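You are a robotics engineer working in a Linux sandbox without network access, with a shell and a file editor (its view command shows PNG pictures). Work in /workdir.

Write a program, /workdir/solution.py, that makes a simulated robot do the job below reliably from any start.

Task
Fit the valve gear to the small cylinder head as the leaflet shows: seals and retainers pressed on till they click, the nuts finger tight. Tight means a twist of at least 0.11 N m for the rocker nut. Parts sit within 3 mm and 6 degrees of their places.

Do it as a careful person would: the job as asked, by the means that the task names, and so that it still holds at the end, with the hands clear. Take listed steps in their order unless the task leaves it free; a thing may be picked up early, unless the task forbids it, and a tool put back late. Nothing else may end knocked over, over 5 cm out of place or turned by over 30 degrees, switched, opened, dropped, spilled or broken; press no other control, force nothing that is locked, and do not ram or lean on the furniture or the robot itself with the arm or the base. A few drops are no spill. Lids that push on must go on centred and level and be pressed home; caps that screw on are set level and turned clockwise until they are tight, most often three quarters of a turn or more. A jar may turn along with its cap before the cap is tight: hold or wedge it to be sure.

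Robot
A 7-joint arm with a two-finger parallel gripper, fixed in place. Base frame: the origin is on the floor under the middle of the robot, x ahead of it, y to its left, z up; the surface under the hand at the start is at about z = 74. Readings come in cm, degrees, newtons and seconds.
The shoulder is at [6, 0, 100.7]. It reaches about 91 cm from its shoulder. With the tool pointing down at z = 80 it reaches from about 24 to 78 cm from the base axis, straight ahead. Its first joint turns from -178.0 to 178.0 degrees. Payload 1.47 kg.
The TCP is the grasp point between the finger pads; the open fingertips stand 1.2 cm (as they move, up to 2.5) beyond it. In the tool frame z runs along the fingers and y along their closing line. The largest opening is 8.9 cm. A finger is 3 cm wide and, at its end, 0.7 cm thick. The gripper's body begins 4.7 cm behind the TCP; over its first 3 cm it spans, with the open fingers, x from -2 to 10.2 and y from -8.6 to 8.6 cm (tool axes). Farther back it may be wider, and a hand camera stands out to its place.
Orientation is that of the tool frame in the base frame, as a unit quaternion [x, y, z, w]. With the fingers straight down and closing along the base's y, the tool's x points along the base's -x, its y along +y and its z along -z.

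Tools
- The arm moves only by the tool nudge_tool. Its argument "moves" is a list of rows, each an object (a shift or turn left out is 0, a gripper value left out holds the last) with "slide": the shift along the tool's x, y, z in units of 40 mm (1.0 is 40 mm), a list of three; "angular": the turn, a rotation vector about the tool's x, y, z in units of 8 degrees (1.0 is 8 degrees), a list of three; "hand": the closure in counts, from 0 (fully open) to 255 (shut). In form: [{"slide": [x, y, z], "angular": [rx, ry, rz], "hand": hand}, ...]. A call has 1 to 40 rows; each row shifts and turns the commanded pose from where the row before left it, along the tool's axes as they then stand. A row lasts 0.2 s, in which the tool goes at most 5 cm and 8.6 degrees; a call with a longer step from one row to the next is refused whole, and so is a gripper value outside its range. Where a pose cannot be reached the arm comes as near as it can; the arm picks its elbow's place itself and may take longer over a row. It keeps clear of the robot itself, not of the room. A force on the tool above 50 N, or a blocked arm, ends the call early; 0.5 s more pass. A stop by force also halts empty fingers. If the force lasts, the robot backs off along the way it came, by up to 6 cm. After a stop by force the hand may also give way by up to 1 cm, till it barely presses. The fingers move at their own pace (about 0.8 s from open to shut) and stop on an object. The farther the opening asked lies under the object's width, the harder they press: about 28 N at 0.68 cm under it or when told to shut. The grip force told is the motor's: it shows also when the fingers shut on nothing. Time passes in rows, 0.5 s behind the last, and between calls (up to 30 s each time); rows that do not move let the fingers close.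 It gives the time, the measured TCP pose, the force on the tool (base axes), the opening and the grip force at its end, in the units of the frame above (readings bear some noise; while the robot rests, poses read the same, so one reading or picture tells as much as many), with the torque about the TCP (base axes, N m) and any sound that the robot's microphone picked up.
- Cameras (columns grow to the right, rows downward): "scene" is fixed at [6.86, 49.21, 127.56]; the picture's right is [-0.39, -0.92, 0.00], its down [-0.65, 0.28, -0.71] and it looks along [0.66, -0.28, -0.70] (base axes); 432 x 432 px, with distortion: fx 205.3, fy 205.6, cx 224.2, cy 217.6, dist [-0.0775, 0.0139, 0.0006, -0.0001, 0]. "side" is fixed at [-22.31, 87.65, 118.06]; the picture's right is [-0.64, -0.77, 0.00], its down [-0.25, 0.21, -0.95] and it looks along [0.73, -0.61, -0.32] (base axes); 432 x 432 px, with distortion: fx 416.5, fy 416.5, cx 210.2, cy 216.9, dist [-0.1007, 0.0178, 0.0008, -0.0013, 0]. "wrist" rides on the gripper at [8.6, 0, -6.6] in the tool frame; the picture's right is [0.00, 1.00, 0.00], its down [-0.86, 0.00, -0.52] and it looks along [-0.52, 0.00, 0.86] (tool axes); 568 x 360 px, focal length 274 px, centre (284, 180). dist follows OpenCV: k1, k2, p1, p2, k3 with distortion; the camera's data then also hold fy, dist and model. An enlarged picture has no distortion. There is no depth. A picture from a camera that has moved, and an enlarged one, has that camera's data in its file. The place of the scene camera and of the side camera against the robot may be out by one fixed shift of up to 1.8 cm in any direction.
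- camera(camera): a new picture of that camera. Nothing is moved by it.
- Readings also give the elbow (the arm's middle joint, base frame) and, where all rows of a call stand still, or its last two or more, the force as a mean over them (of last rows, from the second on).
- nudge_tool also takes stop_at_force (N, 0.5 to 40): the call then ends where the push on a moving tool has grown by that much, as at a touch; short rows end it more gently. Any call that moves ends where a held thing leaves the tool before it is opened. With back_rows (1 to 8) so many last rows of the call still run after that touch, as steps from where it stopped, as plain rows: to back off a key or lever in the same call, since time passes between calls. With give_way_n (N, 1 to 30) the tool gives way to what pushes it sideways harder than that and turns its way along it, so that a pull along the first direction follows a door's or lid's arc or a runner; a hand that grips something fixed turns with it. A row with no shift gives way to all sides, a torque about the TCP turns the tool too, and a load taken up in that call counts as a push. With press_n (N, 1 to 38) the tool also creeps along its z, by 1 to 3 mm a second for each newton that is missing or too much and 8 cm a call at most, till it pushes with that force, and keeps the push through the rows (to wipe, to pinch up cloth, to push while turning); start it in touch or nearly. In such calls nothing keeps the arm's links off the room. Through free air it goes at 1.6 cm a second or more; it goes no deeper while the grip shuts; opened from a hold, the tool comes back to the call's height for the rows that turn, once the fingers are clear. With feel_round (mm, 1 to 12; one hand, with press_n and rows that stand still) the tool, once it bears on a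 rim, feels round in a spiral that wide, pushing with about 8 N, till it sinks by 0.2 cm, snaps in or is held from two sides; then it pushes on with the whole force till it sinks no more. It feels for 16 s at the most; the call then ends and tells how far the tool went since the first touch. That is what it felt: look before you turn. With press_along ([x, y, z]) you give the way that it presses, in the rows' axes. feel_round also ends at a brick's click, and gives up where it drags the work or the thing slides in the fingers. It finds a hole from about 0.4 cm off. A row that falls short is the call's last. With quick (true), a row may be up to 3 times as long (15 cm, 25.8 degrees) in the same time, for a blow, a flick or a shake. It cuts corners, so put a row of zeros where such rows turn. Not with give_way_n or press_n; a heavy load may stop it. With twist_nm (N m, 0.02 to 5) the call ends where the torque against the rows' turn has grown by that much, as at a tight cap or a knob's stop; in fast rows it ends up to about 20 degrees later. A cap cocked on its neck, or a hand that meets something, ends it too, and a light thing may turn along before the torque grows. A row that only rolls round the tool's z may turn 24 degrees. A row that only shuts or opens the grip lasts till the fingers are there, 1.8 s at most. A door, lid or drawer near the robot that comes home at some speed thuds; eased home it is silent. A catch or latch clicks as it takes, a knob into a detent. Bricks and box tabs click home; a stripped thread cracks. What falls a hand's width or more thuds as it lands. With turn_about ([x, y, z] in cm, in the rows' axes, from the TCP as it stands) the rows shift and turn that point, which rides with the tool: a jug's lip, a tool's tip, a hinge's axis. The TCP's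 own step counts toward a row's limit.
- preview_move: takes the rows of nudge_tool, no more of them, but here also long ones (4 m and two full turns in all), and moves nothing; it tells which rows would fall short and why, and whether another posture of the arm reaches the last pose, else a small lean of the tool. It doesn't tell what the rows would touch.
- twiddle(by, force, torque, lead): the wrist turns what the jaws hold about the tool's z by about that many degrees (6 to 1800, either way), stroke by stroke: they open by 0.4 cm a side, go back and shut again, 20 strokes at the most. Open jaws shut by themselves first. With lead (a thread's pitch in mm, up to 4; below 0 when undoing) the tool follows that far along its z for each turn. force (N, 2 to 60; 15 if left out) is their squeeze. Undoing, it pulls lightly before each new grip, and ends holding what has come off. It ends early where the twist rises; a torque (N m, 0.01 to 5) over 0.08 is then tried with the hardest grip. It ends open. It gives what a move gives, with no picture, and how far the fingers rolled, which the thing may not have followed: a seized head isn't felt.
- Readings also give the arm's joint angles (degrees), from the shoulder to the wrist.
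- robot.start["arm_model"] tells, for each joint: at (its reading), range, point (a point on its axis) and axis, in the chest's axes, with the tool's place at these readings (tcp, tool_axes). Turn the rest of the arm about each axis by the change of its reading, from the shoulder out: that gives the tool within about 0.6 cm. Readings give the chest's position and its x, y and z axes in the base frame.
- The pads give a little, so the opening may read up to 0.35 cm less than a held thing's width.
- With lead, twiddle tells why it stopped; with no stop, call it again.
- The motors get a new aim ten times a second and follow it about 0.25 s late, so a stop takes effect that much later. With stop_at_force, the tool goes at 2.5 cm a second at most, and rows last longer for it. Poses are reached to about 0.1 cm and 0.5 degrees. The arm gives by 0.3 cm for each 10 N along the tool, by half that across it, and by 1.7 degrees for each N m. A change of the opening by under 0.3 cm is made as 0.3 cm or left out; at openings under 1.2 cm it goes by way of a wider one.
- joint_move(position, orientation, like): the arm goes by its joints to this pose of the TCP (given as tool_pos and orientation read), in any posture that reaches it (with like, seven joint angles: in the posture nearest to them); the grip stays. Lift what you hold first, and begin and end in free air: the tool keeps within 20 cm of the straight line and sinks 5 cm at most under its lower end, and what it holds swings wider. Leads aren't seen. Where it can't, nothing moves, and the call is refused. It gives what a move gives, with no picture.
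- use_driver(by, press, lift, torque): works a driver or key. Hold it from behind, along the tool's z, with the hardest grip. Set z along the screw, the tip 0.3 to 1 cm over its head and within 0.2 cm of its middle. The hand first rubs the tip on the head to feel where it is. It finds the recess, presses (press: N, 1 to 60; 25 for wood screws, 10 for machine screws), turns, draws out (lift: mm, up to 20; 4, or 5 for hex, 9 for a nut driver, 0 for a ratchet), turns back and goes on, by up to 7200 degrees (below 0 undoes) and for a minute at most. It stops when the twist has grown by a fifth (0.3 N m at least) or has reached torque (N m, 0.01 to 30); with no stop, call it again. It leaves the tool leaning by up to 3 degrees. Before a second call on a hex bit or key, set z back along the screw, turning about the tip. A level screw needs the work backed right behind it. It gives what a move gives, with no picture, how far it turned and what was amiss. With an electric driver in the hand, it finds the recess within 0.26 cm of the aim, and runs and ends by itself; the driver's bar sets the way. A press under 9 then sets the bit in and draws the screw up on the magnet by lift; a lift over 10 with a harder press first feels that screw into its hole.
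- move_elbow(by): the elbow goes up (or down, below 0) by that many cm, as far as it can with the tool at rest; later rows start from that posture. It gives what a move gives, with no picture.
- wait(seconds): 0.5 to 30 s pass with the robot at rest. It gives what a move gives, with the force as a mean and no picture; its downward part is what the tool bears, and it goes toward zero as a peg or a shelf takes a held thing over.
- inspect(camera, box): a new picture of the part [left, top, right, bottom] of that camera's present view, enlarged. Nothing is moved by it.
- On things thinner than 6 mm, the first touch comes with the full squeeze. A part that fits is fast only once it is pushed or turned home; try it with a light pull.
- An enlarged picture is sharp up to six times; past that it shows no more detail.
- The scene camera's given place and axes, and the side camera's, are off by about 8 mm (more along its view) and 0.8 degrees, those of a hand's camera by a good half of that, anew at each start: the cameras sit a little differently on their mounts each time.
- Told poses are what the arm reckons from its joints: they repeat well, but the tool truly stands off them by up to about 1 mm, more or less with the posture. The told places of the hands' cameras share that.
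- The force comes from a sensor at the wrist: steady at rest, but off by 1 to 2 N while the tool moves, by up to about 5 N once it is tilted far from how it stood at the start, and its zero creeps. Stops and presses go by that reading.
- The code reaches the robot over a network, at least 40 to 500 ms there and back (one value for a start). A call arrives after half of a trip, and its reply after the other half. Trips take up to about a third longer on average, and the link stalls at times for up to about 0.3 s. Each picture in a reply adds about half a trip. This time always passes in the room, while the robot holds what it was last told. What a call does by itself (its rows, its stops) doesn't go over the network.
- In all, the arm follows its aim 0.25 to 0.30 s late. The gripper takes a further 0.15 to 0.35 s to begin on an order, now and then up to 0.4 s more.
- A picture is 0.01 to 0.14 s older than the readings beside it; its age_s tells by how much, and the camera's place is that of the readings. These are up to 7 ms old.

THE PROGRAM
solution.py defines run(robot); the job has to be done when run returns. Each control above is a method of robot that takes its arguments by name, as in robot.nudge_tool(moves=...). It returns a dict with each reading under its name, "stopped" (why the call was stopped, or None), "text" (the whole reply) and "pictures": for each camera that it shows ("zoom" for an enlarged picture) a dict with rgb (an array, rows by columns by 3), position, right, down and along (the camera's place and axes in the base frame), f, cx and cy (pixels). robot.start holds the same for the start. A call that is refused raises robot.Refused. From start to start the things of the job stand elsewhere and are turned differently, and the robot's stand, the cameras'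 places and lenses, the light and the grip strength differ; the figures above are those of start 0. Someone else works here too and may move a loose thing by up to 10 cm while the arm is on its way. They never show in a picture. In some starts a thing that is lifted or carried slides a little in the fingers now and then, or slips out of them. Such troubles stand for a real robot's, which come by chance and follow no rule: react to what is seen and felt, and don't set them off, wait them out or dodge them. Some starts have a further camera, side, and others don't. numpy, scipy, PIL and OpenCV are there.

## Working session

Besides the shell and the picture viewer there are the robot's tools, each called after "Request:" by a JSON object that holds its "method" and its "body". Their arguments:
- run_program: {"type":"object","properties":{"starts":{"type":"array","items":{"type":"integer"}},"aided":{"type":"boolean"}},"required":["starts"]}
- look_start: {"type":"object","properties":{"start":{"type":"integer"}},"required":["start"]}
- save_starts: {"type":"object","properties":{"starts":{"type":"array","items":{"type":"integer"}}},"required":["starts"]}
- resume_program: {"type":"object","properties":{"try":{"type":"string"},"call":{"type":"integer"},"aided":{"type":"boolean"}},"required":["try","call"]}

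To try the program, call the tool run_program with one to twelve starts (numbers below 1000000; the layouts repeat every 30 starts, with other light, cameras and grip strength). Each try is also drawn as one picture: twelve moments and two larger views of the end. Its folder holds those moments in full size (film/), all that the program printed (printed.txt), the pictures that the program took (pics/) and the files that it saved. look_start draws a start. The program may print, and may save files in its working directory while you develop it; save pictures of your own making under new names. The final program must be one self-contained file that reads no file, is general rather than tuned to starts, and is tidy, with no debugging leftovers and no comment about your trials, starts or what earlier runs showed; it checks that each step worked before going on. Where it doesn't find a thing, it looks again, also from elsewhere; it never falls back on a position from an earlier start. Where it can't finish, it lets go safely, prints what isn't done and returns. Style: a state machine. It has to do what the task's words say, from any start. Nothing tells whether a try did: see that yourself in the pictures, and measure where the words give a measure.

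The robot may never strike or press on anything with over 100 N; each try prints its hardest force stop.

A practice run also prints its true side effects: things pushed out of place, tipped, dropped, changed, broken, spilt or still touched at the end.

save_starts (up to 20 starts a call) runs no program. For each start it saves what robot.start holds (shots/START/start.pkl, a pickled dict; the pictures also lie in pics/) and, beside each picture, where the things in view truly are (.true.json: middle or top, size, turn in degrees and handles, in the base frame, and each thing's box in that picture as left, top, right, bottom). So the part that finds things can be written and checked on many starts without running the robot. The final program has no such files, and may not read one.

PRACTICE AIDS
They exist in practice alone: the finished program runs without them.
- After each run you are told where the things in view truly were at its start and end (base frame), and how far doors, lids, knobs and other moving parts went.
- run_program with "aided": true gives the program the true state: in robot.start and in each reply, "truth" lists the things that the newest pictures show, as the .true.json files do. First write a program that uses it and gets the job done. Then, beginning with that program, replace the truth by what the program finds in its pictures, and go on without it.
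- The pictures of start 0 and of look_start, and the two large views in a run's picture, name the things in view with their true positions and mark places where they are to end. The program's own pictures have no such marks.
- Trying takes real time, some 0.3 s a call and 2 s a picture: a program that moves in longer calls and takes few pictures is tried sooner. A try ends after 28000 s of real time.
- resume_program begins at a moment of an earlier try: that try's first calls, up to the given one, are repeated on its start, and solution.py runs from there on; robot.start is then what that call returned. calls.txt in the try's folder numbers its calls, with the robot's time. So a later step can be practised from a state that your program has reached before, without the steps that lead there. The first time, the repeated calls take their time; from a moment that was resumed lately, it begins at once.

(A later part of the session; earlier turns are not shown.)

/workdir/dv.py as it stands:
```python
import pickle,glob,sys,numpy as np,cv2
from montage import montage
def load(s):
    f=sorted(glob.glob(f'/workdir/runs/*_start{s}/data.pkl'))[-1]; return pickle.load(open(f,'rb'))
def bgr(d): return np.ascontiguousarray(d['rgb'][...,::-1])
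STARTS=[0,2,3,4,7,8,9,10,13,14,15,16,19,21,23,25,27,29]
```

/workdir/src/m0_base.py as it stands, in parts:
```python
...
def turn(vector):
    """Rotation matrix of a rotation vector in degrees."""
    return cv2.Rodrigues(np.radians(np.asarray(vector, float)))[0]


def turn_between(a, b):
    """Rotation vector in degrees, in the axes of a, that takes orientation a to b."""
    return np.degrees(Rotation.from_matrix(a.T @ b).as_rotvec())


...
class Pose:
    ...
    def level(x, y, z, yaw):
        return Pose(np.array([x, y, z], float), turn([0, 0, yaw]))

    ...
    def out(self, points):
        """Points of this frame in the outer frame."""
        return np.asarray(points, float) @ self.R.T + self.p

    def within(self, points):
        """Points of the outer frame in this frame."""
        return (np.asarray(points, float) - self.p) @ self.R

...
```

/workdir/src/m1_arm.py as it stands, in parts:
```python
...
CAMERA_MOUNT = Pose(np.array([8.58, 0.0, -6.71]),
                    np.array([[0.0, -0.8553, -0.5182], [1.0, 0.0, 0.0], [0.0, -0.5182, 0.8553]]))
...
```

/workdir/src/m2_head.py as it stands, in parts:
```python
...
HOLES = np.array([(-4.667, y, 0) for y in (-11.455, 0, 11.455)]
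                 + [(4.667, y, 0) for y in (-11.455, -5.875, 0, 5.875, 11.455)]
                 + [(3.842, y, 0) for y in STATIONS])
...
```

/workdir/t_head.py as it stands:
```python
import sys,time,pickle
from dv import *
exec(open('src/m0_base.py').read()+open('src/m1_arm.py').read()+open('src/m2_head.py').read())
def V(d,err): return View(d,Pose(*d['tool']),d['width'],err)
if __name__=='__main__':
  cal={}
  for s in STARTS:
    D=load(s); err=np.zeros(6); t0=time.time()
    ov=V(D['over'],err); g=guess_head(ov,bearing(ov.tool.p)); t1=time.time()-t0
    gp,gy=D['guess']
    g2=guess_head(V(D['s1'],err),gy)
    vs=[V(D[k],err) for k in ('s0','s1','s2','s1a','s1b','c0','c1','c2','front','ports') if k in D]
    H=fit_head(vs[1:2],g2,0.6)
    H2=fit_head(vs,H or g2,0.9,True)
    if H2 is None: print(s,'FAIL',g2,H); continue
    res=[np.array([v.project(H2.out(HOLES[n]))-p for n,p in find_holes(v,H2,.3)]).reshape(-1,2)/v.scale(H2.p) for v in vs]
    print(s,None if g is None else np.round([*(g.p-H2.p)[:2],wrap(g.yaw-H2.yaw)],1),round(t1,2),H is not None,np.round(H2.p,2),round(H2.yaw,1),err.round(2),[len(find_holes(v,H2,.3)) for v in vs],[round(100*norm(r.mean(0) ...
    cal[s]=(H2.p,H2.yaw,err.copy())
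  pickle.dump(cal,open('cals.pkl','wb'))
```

```bash
cd /workdir; cat > gba2.py <<'EOF'
from t_head import *
np.set_printoptions(suppress=True,linewidth=200)
O=pickle.load(open('gobs.pkl','rb'))
def pattern(g):
    a,b,c,d,e,f=g
    return np.array([(-a,y,0) for y in (-b,0,b)]+[(a,y,0) for y in (-b,-c,0,c,b)]+[(d,y,0) for y in (-e,-f,f,e)])
G0=np.array([4.667,11.455,5.875,3.842,8.82,2.94])
def run(s,usetool,freef,verbose=False,freescale=True,k1=False):
    o=O[s]; seen=o['seen']
    def mis(x,split=False):
        H=Pose.level(*x[:4]); rows=[]
        for d in seen:
            C=Pose(*d['tool'])@CAMERA_MOUNT if usetool else Pose(*d['told'])
            C=C@Pose(x[4:7],turn(x[7:10]))
            L=C.within(H.out(HOLES[d['n']]*(1+x[10]/100)))
            n=L[:,:2]/L[:,2:]
            n=n*(1+x[12]*(n**2).sum(1,keepdims=True))
            rows.append((n*d['f']*(1+x[11]/100)+d['c']-d['p'])*(274.4/d['f'])**.5)
        if split: return rows
        return np.concatenate([r.ravel() for r in rows]+[x[10:11]*(0.001 if freescale else 100),x[11:12]*(0.001 if freef else 100),x[12:13]*(.001 if k1 else 1e4)])
    f=least_squares(mis,np.r_[o['g'][0],o['g'][1],np.zeros(9)],loss='soft_l1',f_scale=.5)
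    R=mis(f.x,True); rms=np.sqrt(np.mean(np.concatenate([r.ravel() for r in R])**2))
    if verbose:
        for d,r in zip(seen,R): print('    ',d['k'],len(r),r.mean(0).round(2),r.std(0).round(2))
    return f.x,rms
if __name__=='__main__':
  for usetool,freef,k1 in ((0,0,0),(1,0,0),(0,1,0),(0,1,1)):
    print('usetool',usetool,'freef',freef,'k1',k1)
    for s in STARTS:
        x,rms=run(s,usetool,freef,k1=k1); print(s,x.round(2),round(rms,2))
EOF
python3 gba2.py
```

```text
usetool 0 freef 0 k1 0
0 [50.11 20.03 80.67 -0.02 -0.13 -0.19  0.33 -0.53 -0.37  0.13 -1.28 -0.    0.  ] 0.12
2 [49.55 21.11 80.54 44.98  0.53 -0.52 -0.39  0.11  0.05  0.31 -1.35 -0.    0.  ] 0.1
3 [ 59.97 -19.9   80.57   0.03  -0.28  -0.04   0.26  -0.32   0.26  -0.01  -1.33  -0.    -0.  ] 0.18
4 [65.02  4.94 80.65 -0.01  0.12  0.19 -0.43 -0.01 -0.5  -0.01 -1.23  0.   -0.  ] 0.41
7 [50.06 10.04 80.72  0.03  0.17 -0.04  0.88 -0.12 -0.41 -0.06 -1.34  0.   -0.  ] 0.12
8 [42.44 35.35 80.66 45.03 -0.02  0.1   1.25  0.01  0.09  0.12 -1.24 -0.    0.  ] 0.17
9 [ 24.85 -53.01  80.71 -45.     0.21   0.03   0.59  -0.21  -0.34  -0.57  -1.2   -0.    -0.  ] 0.16
10 [63.72  6.97 80.71 44.94 -0.03 -0.06 -0.34 -0.05  0.28  0.02 -1.32  0.   -0.  ] 0.11
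13 [56.47 28.31 80.63 44.96 -0.25  0.12 -0.6   0.26  0.03 -0.22 -1.34 -0.   -0.  ] 0.14
14 [42.48 35.32 80.68 44.8  -0.06 -0.6  -0.1  -0.2   0.21  0.48 -1.1  -0.   -0.  ] 0.1
15 [44.88 24.92 80.66 -0.05  0.01  0.1   0.23  0.51  0.05  0.05 -1.37 -0.    0.  ] 0.14
16 [60.11 -0.05 80.79 -0.03 -0.17  0.08 -0.08  0.07 -0.35 -0.11 -1.37  0.    0.  ] 0.11
19 [42.36 42.39 80.56 45.11 -0.08  0.19  0.51 -0.35  0.22 -0.16 -1.64  0.    0.  ] 0.13
21 [ 60.08 -15.    80.64  -0.06   0.01   0.29   0.84  -0.3   -0.33  -0.13  -1.23  -0.    -0.  ] 0.1
23 [55.09  5.11 80.75  0.09  0.14  0.01 -1.14  0.48 -0.41  0.23 -1.46  0.    0.  ] 0.12
25 [42.42 42.33 80.64 44.95 -0.07  0.26  0.12 -0.12  0.21 -0.   -1.38  0.    0.  ] 0.11
27 [39.99 29.98 80.73  0.1  -0.65 -0.1  -0.16 -0.29 -0.27 -0.15 -1.47  0.    0.  ] 0.24
29 [56.52 21.24 80.75 44.89 -0.14  0.26 -0.32  0.2  -0.17 -0.11 -1.49  0.    0.  ] 0.19
usetool 1 freef 0 k1 0
0 [50.   19.98 80.65  0.06 -0.07 -0.43  0.37 -0.65 -0.42  0.01 -1.52  0.    0.  ] 0.2
2 [49.49 21.17 80.91 45.07  0.49 -0.19 -0.67  0.54  0.12  0.3  -1.39 -0.   -0.  ] 0.23
3 [ 59.98 -19.94  80.83   0.01  -0.31   0.26   0.03   0.09   0.24  -0.01  -1.38   0.    -0.  ] 0.24
4 [64.99  4.94 80.45 -0.06  0.11 -0.05 -0.23 -0.06 -0.48  0.01 -1.39  0.   -0.  ] 0.32
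7 [49.98  9.98 80.63  0.03  0.07 -0.08  0.88  0.04 -0.28 -0.01 -1.23  0.   -0.  ] 0.19
8 [42.44 35.39 80.38 45.08  0.09 -0.32  1.46 -0.25 -0.04  0.03 -1.36  0.    0.  ] 0.17
9 [ 24.77 -53.04  80.67 -45.     0.22  -0.05   0.65  -0.11  -0.4   -0.57  -1.35  -0.    -0.  ] 0.21
10 [63.61  7.09 80.63 45.04 -0.1  -0.21 -0.28 -0.11  0.25 -0.11 -1.43  0.    0.  ] 0.12
13 [56.57 28.22 80.59 45.   -0.14 -0.09 -0.59  0.19 -0.14 -0.22 -1.49 -0.    0.  ] 0.2
14 [42.57 35.29 80.58 44.87  0.09 -0.83  0.12 -0.29  0.05  0.33 -1.55  0.    0.  ] 0.17
15 [45.01 24.96 80.62 -0.08  0.04  0.04  0.25  0.58 -0.    0.   -1.44 -0.   -0.  ] 0.2
16 [60.01 -0.03 80.65  0.03 -0.25 -0.11 -0.05  0.03 -0.22 -0.19 -1.32  0.   -0.  ] 0.15
19 [42.34 42.4  80.55 45.14 -0.01  0.1   0.4  -0.35  0.1  -0.24 -1.49 -0.   -0.  ] 0.29
21 [ 60.   -15.06  80.72  -0.06   0.02   0.41   0.64   0.02  -0.36  -0.13  -1.04  -0.    -0.  ] 0.23
23 [55.01  5.04 80.49  0.01  0.21 -0.23 -1.01  0.44 -0.45  0.23 -1.36  0.   -0.  ] 0.3
25 [42.47 42.38 80.61 45.08 -0.09  0.31  0.05  0.12  0.34 -0.25 -1.21 -0.   -0.  ] 0.23
27 [39.96 30.01 80.61  0.14 -0.64 -0.24 -0.1  -0.29 -0.3  -0.07 -1.37  0.    0.  ] 0.15
29 [56.55 21.17 80.52 44.81 -0.17  0.15 -0.14  0.34 -0.15 -0.09 -1.54  0.    0.  ] 0.19
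usetool 0 freef 1 k1 0
0 [50.11 20.03 80.67 -0.02 -0.13 -0.19  0.33 -0.53 -0.37  0.13 -1.28 -0.01  0.  ] 0.12
2 [49.55 21.11 80.55 44.98  0.53 -0.51 -0.38  0.11  0.05  0.31 -1.36 -0.02  0.  ] 0.1
3 [ 59.97 -19.9   80.57   0.03  -0.28  -0.04   0.27  -0.32   0.26  -0.01  -1.33  -0.    -0.  ] 0.18
4 [65.02  4.93 80.66 -0.01  0.12  0.21 -0.51  0.01 -0.48 -0.   -1.18  0.17 -0.  ] 0.41
7 [50.06 10.04 80.72  0.03  0.17 -0.03  0.83 -0.1  -0.41 -0.06 -1.32  0.11 -0.  ] 0.12
8 [42.44 35.35 80.69 45.03 -0.02  0.11  1.27  0.02  0.09  0.12 -1.26 -0.08  0.  ] 0.17
9 [ 24.85 -53.01  80.72 -45.     0.2    0.01   0.64  -0.23  -0.34  -0.57  -1.24  -0.12  -0.  ] 0.15
10 [63.72  6.97 80.71 44.94 -0.03 -0.06 -0.34 -0.05  0.28  0.02 -1.32  0.01 -0.  ] 0.11
13 [56.47 28.31 80.64 44.96 -0.24  0.11 -0.54  0.24  0.02 -0.22 -1.39 -0.14  0.  ] 0.14
14 [42.48 35.32 80.67 44.8  -0.06 -0.63 -0.03 -0.24  0.21  0.48 -1.14 -0.16 -0.  ] 0.1
15 [44.88 24.92 80.65 -0.04  0.01  0.08  0.3   0.48  0.06  0.05 -1.41 -0.13  0.  ] 0.14
16 [60.11 -0.05 80.8  -0.03 -0.17  0.12 -0.17  0.11 -0.34 -0.11 -1.32  0.18 -0.  ] 0.11
19 [42.36 42.39 80.57 45.11 -0.08  0.22  0.43 -0.31  0.22 -0.16 -1.59  0.17  0.  ] 0.13
21 [ 60.08 -15.    80.66  -0.06   0.01   0.3    0.87  -0.28  -0.33  -0.13  -1.26  -0.11  -0.  ] 0.1
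23 [55.09  5.11 80.75  0.09  0.14  0.02 -1.18  0.49 -0.41  0.23 -1.44  0.09  0.  ] 0.12
25 [42.42 42.33 80.64 44.95 -0.07  0.27  0.09 -0.11  0.2  -0.   -1.37  0.06  0.  ] 0.11
27 [39.99 29.98 80.73  0.1  -0.65 -0.1  -0.16 -0.28 -0.27 -0.15 -1.47  0.01  0.  ] 0.24
29 [56.52 21.24 80.75 44.89 -0.14  0.28 -0.38  0.22 -0.17 -0.11 -1.47  0.12  0.  ] 0.19
usetool 0 freef 1 k1 1
0 [50.11 20.03 80.67 -0.02 -0.13 -0.19  0.33 -0.53 -0.37  0.13 -1.28 -0.02  0.  ] 0.12
2 [49.55 21.12 80.57 44.98  0.53 -0.49 -0.38  0.13  0.05  0.31 -1.36 -0.1   0.  ] 0.1
3 [ 59.97 -19.9   80.56   0.03  -0.28  -0.04   0.27  -0.32   0.26  -0.01  -1.33   0.01  -0.  ] 0.18
4 [65.02  4.93 80.67 -0.02  0.13  0.22 -0.55  0.02 -0.51  0.   -1.17  0.37 -0.  ] 0.4
7 [50.06 10.04 80.72  0.02  0.17 -0.03  0.83 -0.11 -0.42 -0.06 -1.33  0.15 -0.  ] 0.12
8 [42.44 35.35 80.69 45.03 -0.02  0.12  1.27  0.02  0.09  0.12 -1.26 -0.11  0.  ] 0.17
9 [ 24.85 -53.01  80.72 -45.     0.21   0.01   0.64  -0.23  -0.34  -0.57  -1.25  -0.08  -0.  ] 0.15
10 [63.72  6.97 80.71 44.94 -0.03 -0.05 -0.36 -0.05  0.27  0.02 -1.33  0.07 -0.  ] 0.11
13 [56.47 28.31 80.64 44.96 -0.24  0.1  -0.54  0.24  0.02 -0.23 -1.39 -0.17  0.  ] 0.14
14 [42.48 35.32 80.67 44.8  -0.06 -0.63 -0.03 -0.24  0.21  0.48 -1.15 -0.13 -0.  ] 0.09
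15 [44.88 24.92 80.66 -0.05  0.01  0.08  0.31  0.48  0.05  0.05 -1.41 -0.21  0.  ] 0.14
16 [60.11 -0.05 80.8  -0.03 -0.17  0.12 -0.19  0.11 -0.34 -0.11 -1.32  0.25 -0.  ] 0.11
19 [42.36 42.39 80.57 45.11 -0.08  0.22  0.45 -0.31  0.22 -0.16 -1.58 -0.02  0.  ] 0.11
21 [ 60.08 -15.    80.66  -0.06   0.01   0.3    0.85  -0.28  -0.33  -0.12  -1.26  -0.03  -0.  ] 0.1
23 [55.09  5.11 80.78  0.09  0.14  0.06 -1.16  0.53 -0.4   0.23 -1.43 -0.1   0.  ] 0.11
25 [42.42 42.33 80.64 44.95 -0.07  0.27  0.09 -0.11  0.21 -0.   -1.37  0.05  0.  ] 0.11
27 [39.99 29.98 80.73  0.1  -0.65 -0.1  -0.16 -0.28 -0.27 -0.15 -1.47 -0.01  0.  ] 0.24
29 [56.52 21.24 80.75 44.88 -0.14  0.28 -0.38  0.22 -0.17 -0.11 -1.46  0.1   0.  ] 0.19
```

```bash
cd /workdir; cat exp.py; cat runs/020_start16/printed.txt | head -40; cat > t_off.py <<'EOF'
from t_head import *
np.set_printoptions(suppress=True,linewidth=200)
for s in STARTS:
    D=load(s); A=[];b=[];rot=[]
    for k,d in D.items():
        if isinstance(d,dict) and 'rgb' in d:
            v=V(d,np.zeros(6)); T=Pose(*d['tool'])
            A.append(np.c_[T.R,np.eye(3)]); b.append(v.told.p-T.p); rot.append(turn_between((T@CAMERA_MOUNT).R,v.told.R))
    A=np.concatenate(A); b=np.concatenate(b)
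    x=np.linalg.lstsq(A,b,rcond=None)[0]; r=(A@x-b).reshape(-1,3)
    x0=np.linalg.lstsq(A[:,:3],b,rcond=None)[0]; r0=(A[:,:3]@x0-b).reshape(-1,3)
    print(s,x.round(2),r.std(0).round(3),'|',x0.round(2),r0.std(0).round(3),np.mean(rot,0).round(2),np.std(rot,0).round(2))
EOF
python3 t_off.py
```

```text
def run(robot):
    arm=Arm(robot); K=arm.model; np.set_printoptions(suppress=True,linewidth=200)
    log=open('log.txt','w')
    def P(*a): print(*a,file=log,flush=True)
    def cam():
        d=robot.camera(camera='wrist')['pictures']['wrist']; u,_,v=np.linalg.svd(np.c_[d['right'],d['down'],d['along']]); return Pose(np.array(d['position']),u@v)
    def e(a,b): return np.r_[a.p-b.p,b.R@turn_between(b.R,a.R)].round(2)
    for i,(p,y,t) in enumerate((([50,0,110],0,0),([50,10,110],120,0),([50,-10,110],-120,0),([45,20,120],20,30),([55,5,106],20,30),([60,5,106],0,0))):
        G=Pose(np.array(p,float),hand_axes(y,t))
        if i<4: arm.swing(G,K.solve(G))
        else: arm.slide(G)
        a=arm.pose; c=cam(); arm.note(robot.wait(seconds=1)); b=arm.pose; c2=cam(); arm.note(robot.wait(seconds=1)); b2=arm.pose
        P(i,'end',e(a,G),'wait',e(b,G),e(b2,G)[:3],'cam',e(c@CAMERA_MOUNT.inverse(),G),'mount',b.within(c2.p).round(2),turn_between(b.R@CAMERA_MOUNT.R,c2.R).round(2))
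0 [ 8.65  0.   -6.62  0.09  0.01  0.09] [0.035 0.04  0.03 ] | [ 8.73  0.01 -6.68] [0.044 0.056 0.037] [ 0.08 -0.04 -0.06] [0.08 0.09 0.07]
2 [ 8.64  0.   -6.64  0.04 -0.06  0.07] [0.023 0.016 0.029] | [ 8.65  0.06 -6.71] [0.037 0.031 0.029] [0.06 0.   0.06] [0.06 0.06 0.06]
3 [ 8.65  0.02 -6.56 -0.03  0.09  0.15] [0.043 0.034 0.04 ] | [ 8.65 -0.05 -6.71] [0.067 0.04  0.04 ] [ 0.03 -0.04 -0.02] [0.06 0.09 0.07]
4 [ 8.64 -0.01 -6.63  0.06  0.02  0.08] [0.022 0.024 0.023] | [ 8.7  -0.02 -6.69] [0.031 0.04  0.022] [0.08 0.03 0.01] [0.05 0.06 0.1 ]
7 [ 8.63 -0.01 -6.56  0.02  0.09  0.17] [0.025 0.025 0.027] | [ 8.68 -0.07 -6.71] [0.053 0.045 0.028] [0.1  0.03 0.05] [0.06 0.08 0.06]
8 [ 8.65  0.01 -6.57 -0.01 -0.09  0.14] [0.04  0.03  0.038] | [ 8.63  0.05 -6.72] [0.056 0.04  0.038] [ 0.1  -0.05 -0.02] [0.06 0.1  0.1 ]
9 [ 8.64  0.01 -6.6   0.09  0.03  0.13] [0.02  0.035 0.021] | [ 8.69 -0.06 -6.71] [0.032 0.065 0.02 ] [ 0.05 -0.02 -0.02] [0.05 0.07 0.07]
10 [ 8.64  0.01 -6.65  0.04 -0.07  0.09] [0.015 0.033 0.029] | [ 8.68  0.08 -6.73] [0.038 0.04  0.03 ] [ 0.07 -0.01 -0.03] [0.06 0.06 0.06]
13 [ 8.64 -0.   -6.62 -0.06  0.01  0.09] [0.021 0.032 0.022] | [ 8.64 -0.04 -6.72] [0.034 0.039 0.026] [ 0.07 -0.11 -0.02] [0.08 0.07 0.11]
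14 [ 8.64  0.01 -6.6  -0.06  0.05  0.12] [0.022 0.024 0.03 ] | [ 8.66 -0.05 -6.71] [0.047 0.033 0.03 ] [ 0.02 -0.03 -0.05] [0.07 0.1  0.08]
15 [ 8.64  0.   -6.58 -0.08 -0.07  0.16] [0.032 0.024 0.031] | [ 8.62  0.04 -6.75] [0.065 0.034 0.03 ] [-0.01 -0.03 -0.04] [0.1  0.08 0.06]
16 [ 8.64 -0.   -6.59  0.09 -0.05  0.14] [0.028 0.031 0.028] | [ 8.73  0.03 -6.7 ] [0.045 0.059 0.032] [ 0.11  0.01 -0.01] [0.07 0.08 0.1 ]
19 [ 8.64  0.01 -6.65  0.06 -0.03  0.07] [0.02  0.021 0.029] | [ 8.68  0.06 -6.71] [0.029 0.04  0.029] [ 0.02 -0.06 -0.06] [0.07 0.07 0.06]
21 [ 8.63  0.   -6.64  0.06  0.06  0.08] [0.024 0.032 0.054] | [ 8.69 -0.05 -6.7 ] [0.041 0.046 0.056] [ 0.08 -0.01  0.04] [0.09 0.07 0.09]
23 [ 8.61  0.02 -6.59  0.07  0.07  0.13] [0.022 0.033 0.027] | [ 8.69 -0.02 -6.69] [0.039 0.058 0.031] [0.14 0.02 0.  ] [0.06 0.06 0.11]
25 [ 8.64  0.02 -6.61 -0.   -0.07  0.1 ] [0.042 0.038 0.033] | [ 8.63  0.05 -6.72] [0.051 0.044 0.035] [ 0.06  0.05 -0.13] [0.04 0.07 0.07]
27 [ 8.6   0.   -6.58  0.05 -0.05  0.12] [0.038 0.026 0.034] | [ 8.66  0.05 -6.68] [0.059 0.037 0.037] [ 0.09 -0.03  0.14] [0.09 0.08 0.1 ]
29 [ 8.62 -0.01 -6.59 -0.04  0.06  0.13] [0.034 0.026 0.024] | [ 8.65 -0.06 -6.72] [0.054 0.035 0.026] [ 0.14 -0.   -0.05] [0.06 0.05 0.09]
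```

```bash
cd /workdir; cat runs/020_start16/log.txt runs/020_start23/log.txt; cat > t_off2.py <<'EOF'
from t_head import *
np.set_printoptions(suppress=True,linewidth=200)
for s in (16,23,3):
    D=load(s)
    for k,d in D.items():
        if isinstance(d,dict) and 'rgb' in d and k[-1] not in 'ab':
            v=V(d,np.zeros(6)); T=Pose(*d['tool']); R=v.told.R@CAMERA_MOUNT.R.T
            print(s,k,T.p.round(0),(v.told.p-T.p-R@[8.635,0,-6.6]).round(2),(R@turn_between(T.R,R)).round(2))
EOF
python3 t_off2.py
```

```text
0 end [ 0.03 -0.04 -0.01  0.34 -0.   -0.11] wait [ 0.    0.   -0.02  0.34 -0.    0.  ] [ 0.    0.   -0.02] cam [ 0.19 -0.04 -0.02  0.24 -0.11  0.02] mount [ 8.76  0.02 -6.74] [0.11 0.11 0.02]
1 end [-0.01  0.03 -0.02 -0.1   0.06  0.1 ] wait [ 0.    0.01 -0.03 -0.1   0.06 -0.  ] [ 0.    0.01 -0.03] cam [ 0.05  0.05  0.01 -0.08  0.01  0.03] mount [ 8.59  0.06 -6.75] [-0.01  0.05  0.02]
2 end [ 0.01 -0.02  0.02  0.06 -0.1  -0.1 ] wait [ 0.01  0.01  0.02  0.06 -0.1   0.  ] [0.01 0.01 0.02] cam [ 0.05 -0.11  0.02 -0.07 -0.21  0.01] mount [ 8.66 -0.08 -6.71] [ 0.06 -0.13 -0.1 ]
3 end [ 0.    0.07  0.04 -0.22 -0.06 -0.02] wait [ 0.03  0.03  0.04 -0.08 -0.03 -0.1 ] [0.03 0.03 0.04] cam [ 0.22  0.02  0.07 -0.12 -0.14 -0.12] mount [ 8.75  0.06 -6.66] [0.09 0.08 0.03]
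4 end [-0.02 -0.03 -0.05 -0.02  0.09  0.04] wait [-0.04 -0.02  0.   -0.08 -0.03 -0.1 ] [-0.04 -0.02  0.  ] cam [ 0.15 -0.04  0.05 -0.1  -0.14 -0.15] mount [ 8.76  0.06 -6.69] [0.09 0.07 0.04]
5 end [ 0.05 -0.11  0.09  0.23 -0.11  0.  ] wait [-0.02 -0.02 -0.02  0.11 -0.    0.  ] [-0.02 -0.02 -0.02] cam [ 0.16 -0.08 -0.04  0.14 -0.15  0.04] mount [ 8.73  0.06 -6.71] [ 0.17  0.01 -0.07]
0 end [ 0.03  0.   -0.01 -0.23  0.   -0.11] wait [ 0.01  0.01  0.   -0.23  0.    0.11] [0.01 0.01 0.  ] cam [ 0.12  0.1  -0.02 -0.27 -0.15  0.01] mount [ 8.66 -0.09 -6.71] [ 0.15 -0.01  0.09]
1 end [ 0.02  0.03 -0.03 -0.21 -0.14 -0.  ] wait [ 0.    0.01 -0.04 -0.26  0.02 -0.1 ] [ 0.    0.02 -0.04] cam [ 0.01  0.14 -0.04 -0.19 -0.13 -0.11] mount [ 8.68  0.05 -6.71] [-0.01  0.12  0.12]
2 end [-0.04 -0.04  0.02  0.27 -0.24  0.26] wait [-0.04 -0.01  0.02  0.21 -0.14  0.26] [-0.03 -0.01  0.02] cam [-0.    0.    0.01  0.09 -0.24  0.25] mount [ 8.55 -0.01 -6.71] [ 0.05 -0.12 -0.08]
3 end [-0.02  0.07  0.02 -0.06 -0.14 -0.11] wait [ 0.01  0.04  0.03 -0.   -0.13 -0.33] [0.01 0.04 0.03] cam [ 0.18  0.14  0.05  0.06 -0.27 -0.22] mount [ 8.74 -0.03 -6.64] [ 0.14 -0.02 -0.07]
4 end [ 0.02 -0.05 -0.09  0.11 -0.11 -0.3 ] wait [ 0.   -0.02 -0.04 -0.   -0.13 -0.33] [ 0.   -0.03 -0.04] cam [ 0.16  0.08 -0.03  0.06 -0.25 -0.27] mount [ 8.74 -0.06 -6.66] [ 0.14 -0.01 -0.06]
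5 end [ 0.    0.    0.05 -0.   -0.11 -0.11] wait [ 0.    0.03  0.01 -0.   -0.23  0.  ] [0.   0.03 0.02] cam [ 0.13  0.1  -0.02 -0.08 -0.33  0.01] mount [ 8.69 -0.08 -6.71] [0.13 0.09 0.01]
16 over [ 41.  27. 124.] [ 0.12 -0.03  0.13] [-0.03 -0.2   0.06]
16 s0 [ 49. -30. 120.] [ 0.12 -0.06  0.13] [-0.05 -0.1   0.06]
16 s1 [ 49.  -0. 120.] [ 0.1  -0.03  0.13] [ 0.01 -0.06  0.09]
16 s2 [ 49.  30. 120.] [ 0.09 -0.04  0.11] [-0.05 -0.12  0.08]
16 c0 [ 58.  -3. 103.] [ 0.07 -0.07  0.09] [-0.05 -0.08  0.02]
16 c1 [ 63.  -0. 103.] [ 0.08 -0.03  0.11] [ 0.02 -0.2  -0.03]
16 c2 [ 58.   2. 103.] [ 0.04 -0.    0.14] [ 0.11 -0.    0.02]
16 front [ 37.  -0. 100.] [ 0.14 -0.02  0.15] [-0.08 -0.09  0.08]
16 ports [ 37.  -0. 100.] [ 0.14 -0.02  0.15] [-0.09 -0.08  0.09]
16 p0 [ 54. -45.  96.] [ 0.09 -0.04  0.15] [-0.15 -0.08  0.16]
16 p1 [ 64. -40.  96.] [ 0.08 -0.05  0.13] [ 0.01 -0.23 -0.15]
16 p2 [ 51. -33.  97.] [0.16 0.01 0.08] [ 0.04  0.05 -0.14]
16 p3 [ 55. -23.  97.] [ 0.1  -0.08  0.09] [-0.08 -0.    0.03]
16 p4 [ 46. -13.  97.] [ 0.11 -0.03  0.11] [-0.01 -0.01 -0.21]
16 p5 [48. -3. 96.] [ 0.09 -0.07  0.13] [ 0.14 -0.2  -0.12]
16 p6 [43. -2. 96.] [ 0.12 -0.05  0.11] [ 0.01 -0.07  0.14]
16 p7 [45. 11. 97.] [ 0.12 -0.08  0.14] [ 0.07 -0.23 -0.17]
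16 p8 [42. 25. 96.] [ 0.11 -0.04  0.12] [ 0.09 -0.14  0.01]
16 p9 [43. 29. 96.] [ 0.07 -0.06  0.11] [-0.01 -0.2   0.12]
16 p10 [62. 30. 98.] [ 0.11 -0.03  0.12] [ 0.03 -0.23 -0.04]
16 p11 [55. 36. 97.] [ 0.12 -0.05  0.12] [ 0.05 -0.15 -0.09]
16 p12 [54. 48. 96.] [0.09 0.01 0.07] [ 0.   -0.18  0.05]
16 p13 [60. 45. 97.] [ 0.1  -0.09  0.04] [ 0.11  0.   -0.18]
23 over [ 50.   3. 124.] [0.07 0.04 0.12] [-0.08 -0.2  -0.07]
23 s0 [ 44. -25. 120.] [0.11 0.06 0.1 ] [ 0.04 -0.21 -0.04]
23 s1 [ 44.   5. 120.] [0.05 0.06 0.08] [-0.05 -0.1   0.1 ]
23 s2 [ 44.  35. 120.] [0.08 0.06 0.07] [-0.04 -0.16  0.07]
23 c0 [ 54.   2. 103.] [-0.03  0.11  0.16] [-0.16 -0.07  0.21]
23 c1 [ 58.   5. 103.] [0.06 0.06 0.04] [-0.06 -0.24 -0.06]
23 c2 [ 53.   7. 103.] [0.06 0.05 0.08] [ 0.05 -0.05 -0.06]
23 front [ 32.   5. 100.] [0.07 0.04 0.09] [-0.12 -0.11  0.05]
23 ports [ 32.   5. 100.] [0.07 0.04 0.1 ] [-0.14 -0.1   0.06]
23 p0 [ 47. -40.  96.] [0.05 0.06 0.1 ] [-0.1  -0.04  0.05]
23 p1 [ 63. -36.  96.] [0.06 0.06 0.09] [-0.07 -0.2   0.06]
23 p2 [ 62. -13.  96.] [ 0.09 -0.05  0.09] [-0.05 -0.15  0.09]
23 p3 [40. -7. 96.] [0.07 0.05 0.1 ] [-0.06 -0.14 -0.  ]
23 p4 [45. -7. 96.] [0.03 0.01 0.05] [ 0.02 -0.22  0.11]
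23 p5 [42.  9. 96.] [0.09 0.02 0.1 ] [ 0.12 -0.18 -0.26]
23 p6 [40. 16. 97.] [0.07 0.04 0.08] [ 0.02 -0.19  0.01]
23 p7 [36. 20. 97.] [0.08 0.03 0.05] [ 0.11 -0.18 -0.19]
23 p8 [36. 28. 96.] [0.08 0.06 0.08] [ 0.12 -0.06 -0.12]
23 p9 [65. 36. 96.] [0.07 0.11 0.1 ] [ 0.03 -0.18  0.1 ]
23 p10 [50. 41. 97.] [0.08 0.06 0.14] [ 0.06 -0.15 -0.1 ]
23 p11 [36. 42. 96.] [0.04 0.07 0.08] [-0.02 -0.02 -0.2 ]
23 p12 [64. 40. 96.] [0.08 0.06 0.07] [-0.03 -0.17  0.02]
23 p13 [42. 51. 97.] [ 0.12 -0.04  0.17] [ 0.01 -0.19 -0.15]
3 over [ 50.   2. 124.] [-0.01  0.06  0.09] [ 0.01 -0.13  0.02]
3 s0 [ 49. -49. 120.] [0.03 0.07 0.06] [ 0.08 -0.    0.03]
3 s1 [ 48. -19. 120.] [-0.03  0.05  0.12] [0.01 0.08 0.05]
3 s2 [ 47.  11. 120.] [-0.03  0.11  0.15] [ 0.07 -0.06 -0.03]
3 c0 [ 58. -21. 103.] [-0.08  0.06  0.14] [-0.22 -0.33 -0.12]
3 c1 [ 62. -18. 103.] [-0.04  0.07  0.1 ] [ 0.04 -0.05  0.02]
3 c2 [ 57. -16. 103.] [-0.05  0.09  0.14] [ 0.06  0.03 -0.07]
3 p0 [ 52. -53.  97.] [-0.01  0.03  0.15] [-0.07 -0.08  0.01]
3 p1 [ 60. -50.  97.] [-0.01  0.07  0.12] [-0.03 -0.11  0.04]
3 p2 [ 61. -47.  97.] [0.01 0.12 0.16] [-0.05 -0.17 -0.07]
3 p3 [ 66. -42.  96.] [0.04 0.16 0.09] [ 0.08 -0.14  0.2 ]
3 p4 [ 43. -46.  96.] [-0.03  0.03  0.1 ] [ 0.01  0.04 -0.06]
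3 p5 [ 42. -29.  96.] [-0.03  0.08  0.1 ] [-0.04 -0.05 -0.09]
3 p6 [ 48. -14.  97.] [-0.07  0.08  0.11] [-0.09  0.12  0.  ]
3 p7 [46. -6. 96.] [-0.02  0.07  0.11] [ 0.03 -0.04 -0.04]
3 p8 [73.  2. 96.] [-0.05  0.12  0.06] [ 0.07  0.07 -0.02]
3 p9 [58.  6. 98.] [-0.02  0.05  0.1 ] [-0.05 -0.08  0.01]
3 p10 [67. 11. 96.] [-0.03  0.04  0.09] [-0.06 -0.13 -0.03]
3 p11 [46. 14. 98.] [0.02 0.1  0.09] [0.01 0.02 0.07]
3 p12 [53. 18. 97.] [-0.01  0.05  0.11] [-0.03 -0.07  0.01]
3 p13 [49. 25. 97.] [-0.    0.06  0.11] [-0.    0.03  0.01]
```

```bash
cd /workdir; cat > gba3.py <<'EOF'
from t_head import *
np.set_printoptions(suppress=True,linewidth=200)
O=pickle.load(open('gobs.pkl','rb'))
MP=np.array([8.635,0,-6.6])
def prep(s,mode):
    D=load(s); bs=[];ws=[]
    for k,d in D.items():
        if isinstance(d,dict) and 'rgb' in d:
            v=V(d,np.zeros(6)); T=Pose(*d['tool']); R=v.told.R@CAMERA_MOUNT.R.T
            ws.append(R@turn_between(T.R,R))
    w=np.mean(ws,0)*(mode>=2)
    for k,d in D.items():
        if isinstance(d,dict) and 'rgb' in d:
            v=V(d,np.zeros(6)); T=Pose(*d['tool']); R=turn(-w)@v.told.R@CAMERA_MOUNT.R.T
            bs.append(v.told.p-T.p-R@MP)
    b=np.mean(bs,0)*(mode>=1)
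    return [Pose(d['told'][0]-b,turn(-w)@d['told'][1]) for d in O[s]['seen']]
def pattern(g):
    a,b,c,d,e,f=g
    return np.array([(-a,y,0) for y in (-b,0,b)]+[(a,y,0) for y in (-b,-c,0,c,b)]+[(d,y,0) for y in (-e,-f,f,e)])
def run(s,cams,HO,z=None):
    o=O[s]; seen=o['seen']
    def mis(x):
        H=Pose.level(*x[:4]); rows=[]
        for d,C in zip(seen,cams):
            C=C@Pose(x[4:7],turn(x[7:10]))
            L=C.within(H.out(HO[d['n']]))
            rows.append(((L[:,:2]/L[:,2:]*d['f']+d['c']-d['p'])*(274.4/d['f'])**.5).ravel())
        return np.concatenate(rows+[[(x[2]-z)*100 if z else 0]])
    f=least_squares(mis,np.r_[o['g'][0],o['g'][1],np.zeros(6)],loss='soft_l1',f_scale=.3)
    return f.x,f.cost,f.fun
G0=np.array([4.667,11.455,5.875,3.842,8.82,2.94])*.9865
for mode in (1,2):
    E=[];C=0
    for s in STARTS:
        x,c,r=run(s,prep(s,mode),pattern(G0)); C+=c
        yaw=np.round(x[3]/45)*45; q=turn([0,0,-yaw])@np.r_[x[:2],0]; e=q[:2]-np.round(q[:2]/5)*5; E.append([*e,x[2],x[3]-yaw,*x[4:]])
    E=np.array(E); print(mode,C,E.mean(0).round(3),E.std(0).round(3))
cams={s:prep(s,2) for s in STARTS}
# pattern refinement
g=G0.copy()
def allres(g): return np.concatenate([np.clip(run(s,cams[s],pattern(g))[2],-.6,.6) for s in STARTS])
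f=least_squares(allres,g,diff_step=2e-3,max_nfev=4); print(f.x.round(3),G0.round(3))
EOF
python3 gba3.py
```

```text
1 35.27568281899761 [-0.012 -0.011 80.562 -0.014 -0.038  0.004  0.081 -0.05  -0.097 -0.009] [0.035 0.051 0.063 0.071 0.236 0.248 0.576 0.27  0.27  0.221]
2 32.07000740717094 [-0.036 -0.021 80.533 -0.01  -0.028  0.005  0.1   -0.029 -0.112 -0.021] [0.035 0.051 0.067 0.071 0.231 0.252 0.577 0.269 0.249 0.226]
[ 4.602 11.304  5.8    3.8    8.7    2.902] [ 4.604 11.3    5.796  3.79   8.701  2.9  ]
```

```bash
cd /workdir
cat montage.py; python3 -c "
from dv import *
ims=[bgr(load(s)[k]) for s in (0,2,9,23) for k in ('s0','s1','s2')]
cv2.imwrite('v/a.png',np.vstack([np.hstack([i[:260] for i in ims[r*3:r*3+3]]) for r in range(4)]))
"
```

```text
import sys,cv2,numpy as np
def montage(files,out,cols,scale=1.0,label=True):
    ims=[cv2.imread(f) if isinstance(f,str) else f for f in files]
    h=max(i.shape[0] for i in ims);w=max(i.shape[1] for i in ims)
    rows=(len(ims)+cols-1)//cols
    M=np.zeros((rows*h,cols*w,3),np.uint8)
    for k,i in enumerate(ims):
        i=i.copy()
        if label: cv2.putText(i,(files[k].split('/')[-1][:-4] if label is True and isinstance(files[k],str) else str(label[k] if label is not True else k)),(3,14),0,0.5,(0,255,255),1)
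        M[(k//cols)*h:(k//cols)*h+i.shape[0],(k%cols)*w:(k%cols)*w+i.shape[1]]=i
    if scale!=1: M=cv2.resize(M,None,fx=scale,fy=scale,interpolation=cv2.INTER_AREA if scale<1 else cv2.INTER_CUBIC)
    cv2.imwrite(out,M)
if __name__=='__main__':
    montage(sys.argv[4:],sys.argv[1],int(sys.argv[2]),float(sys.argv[3]))
```

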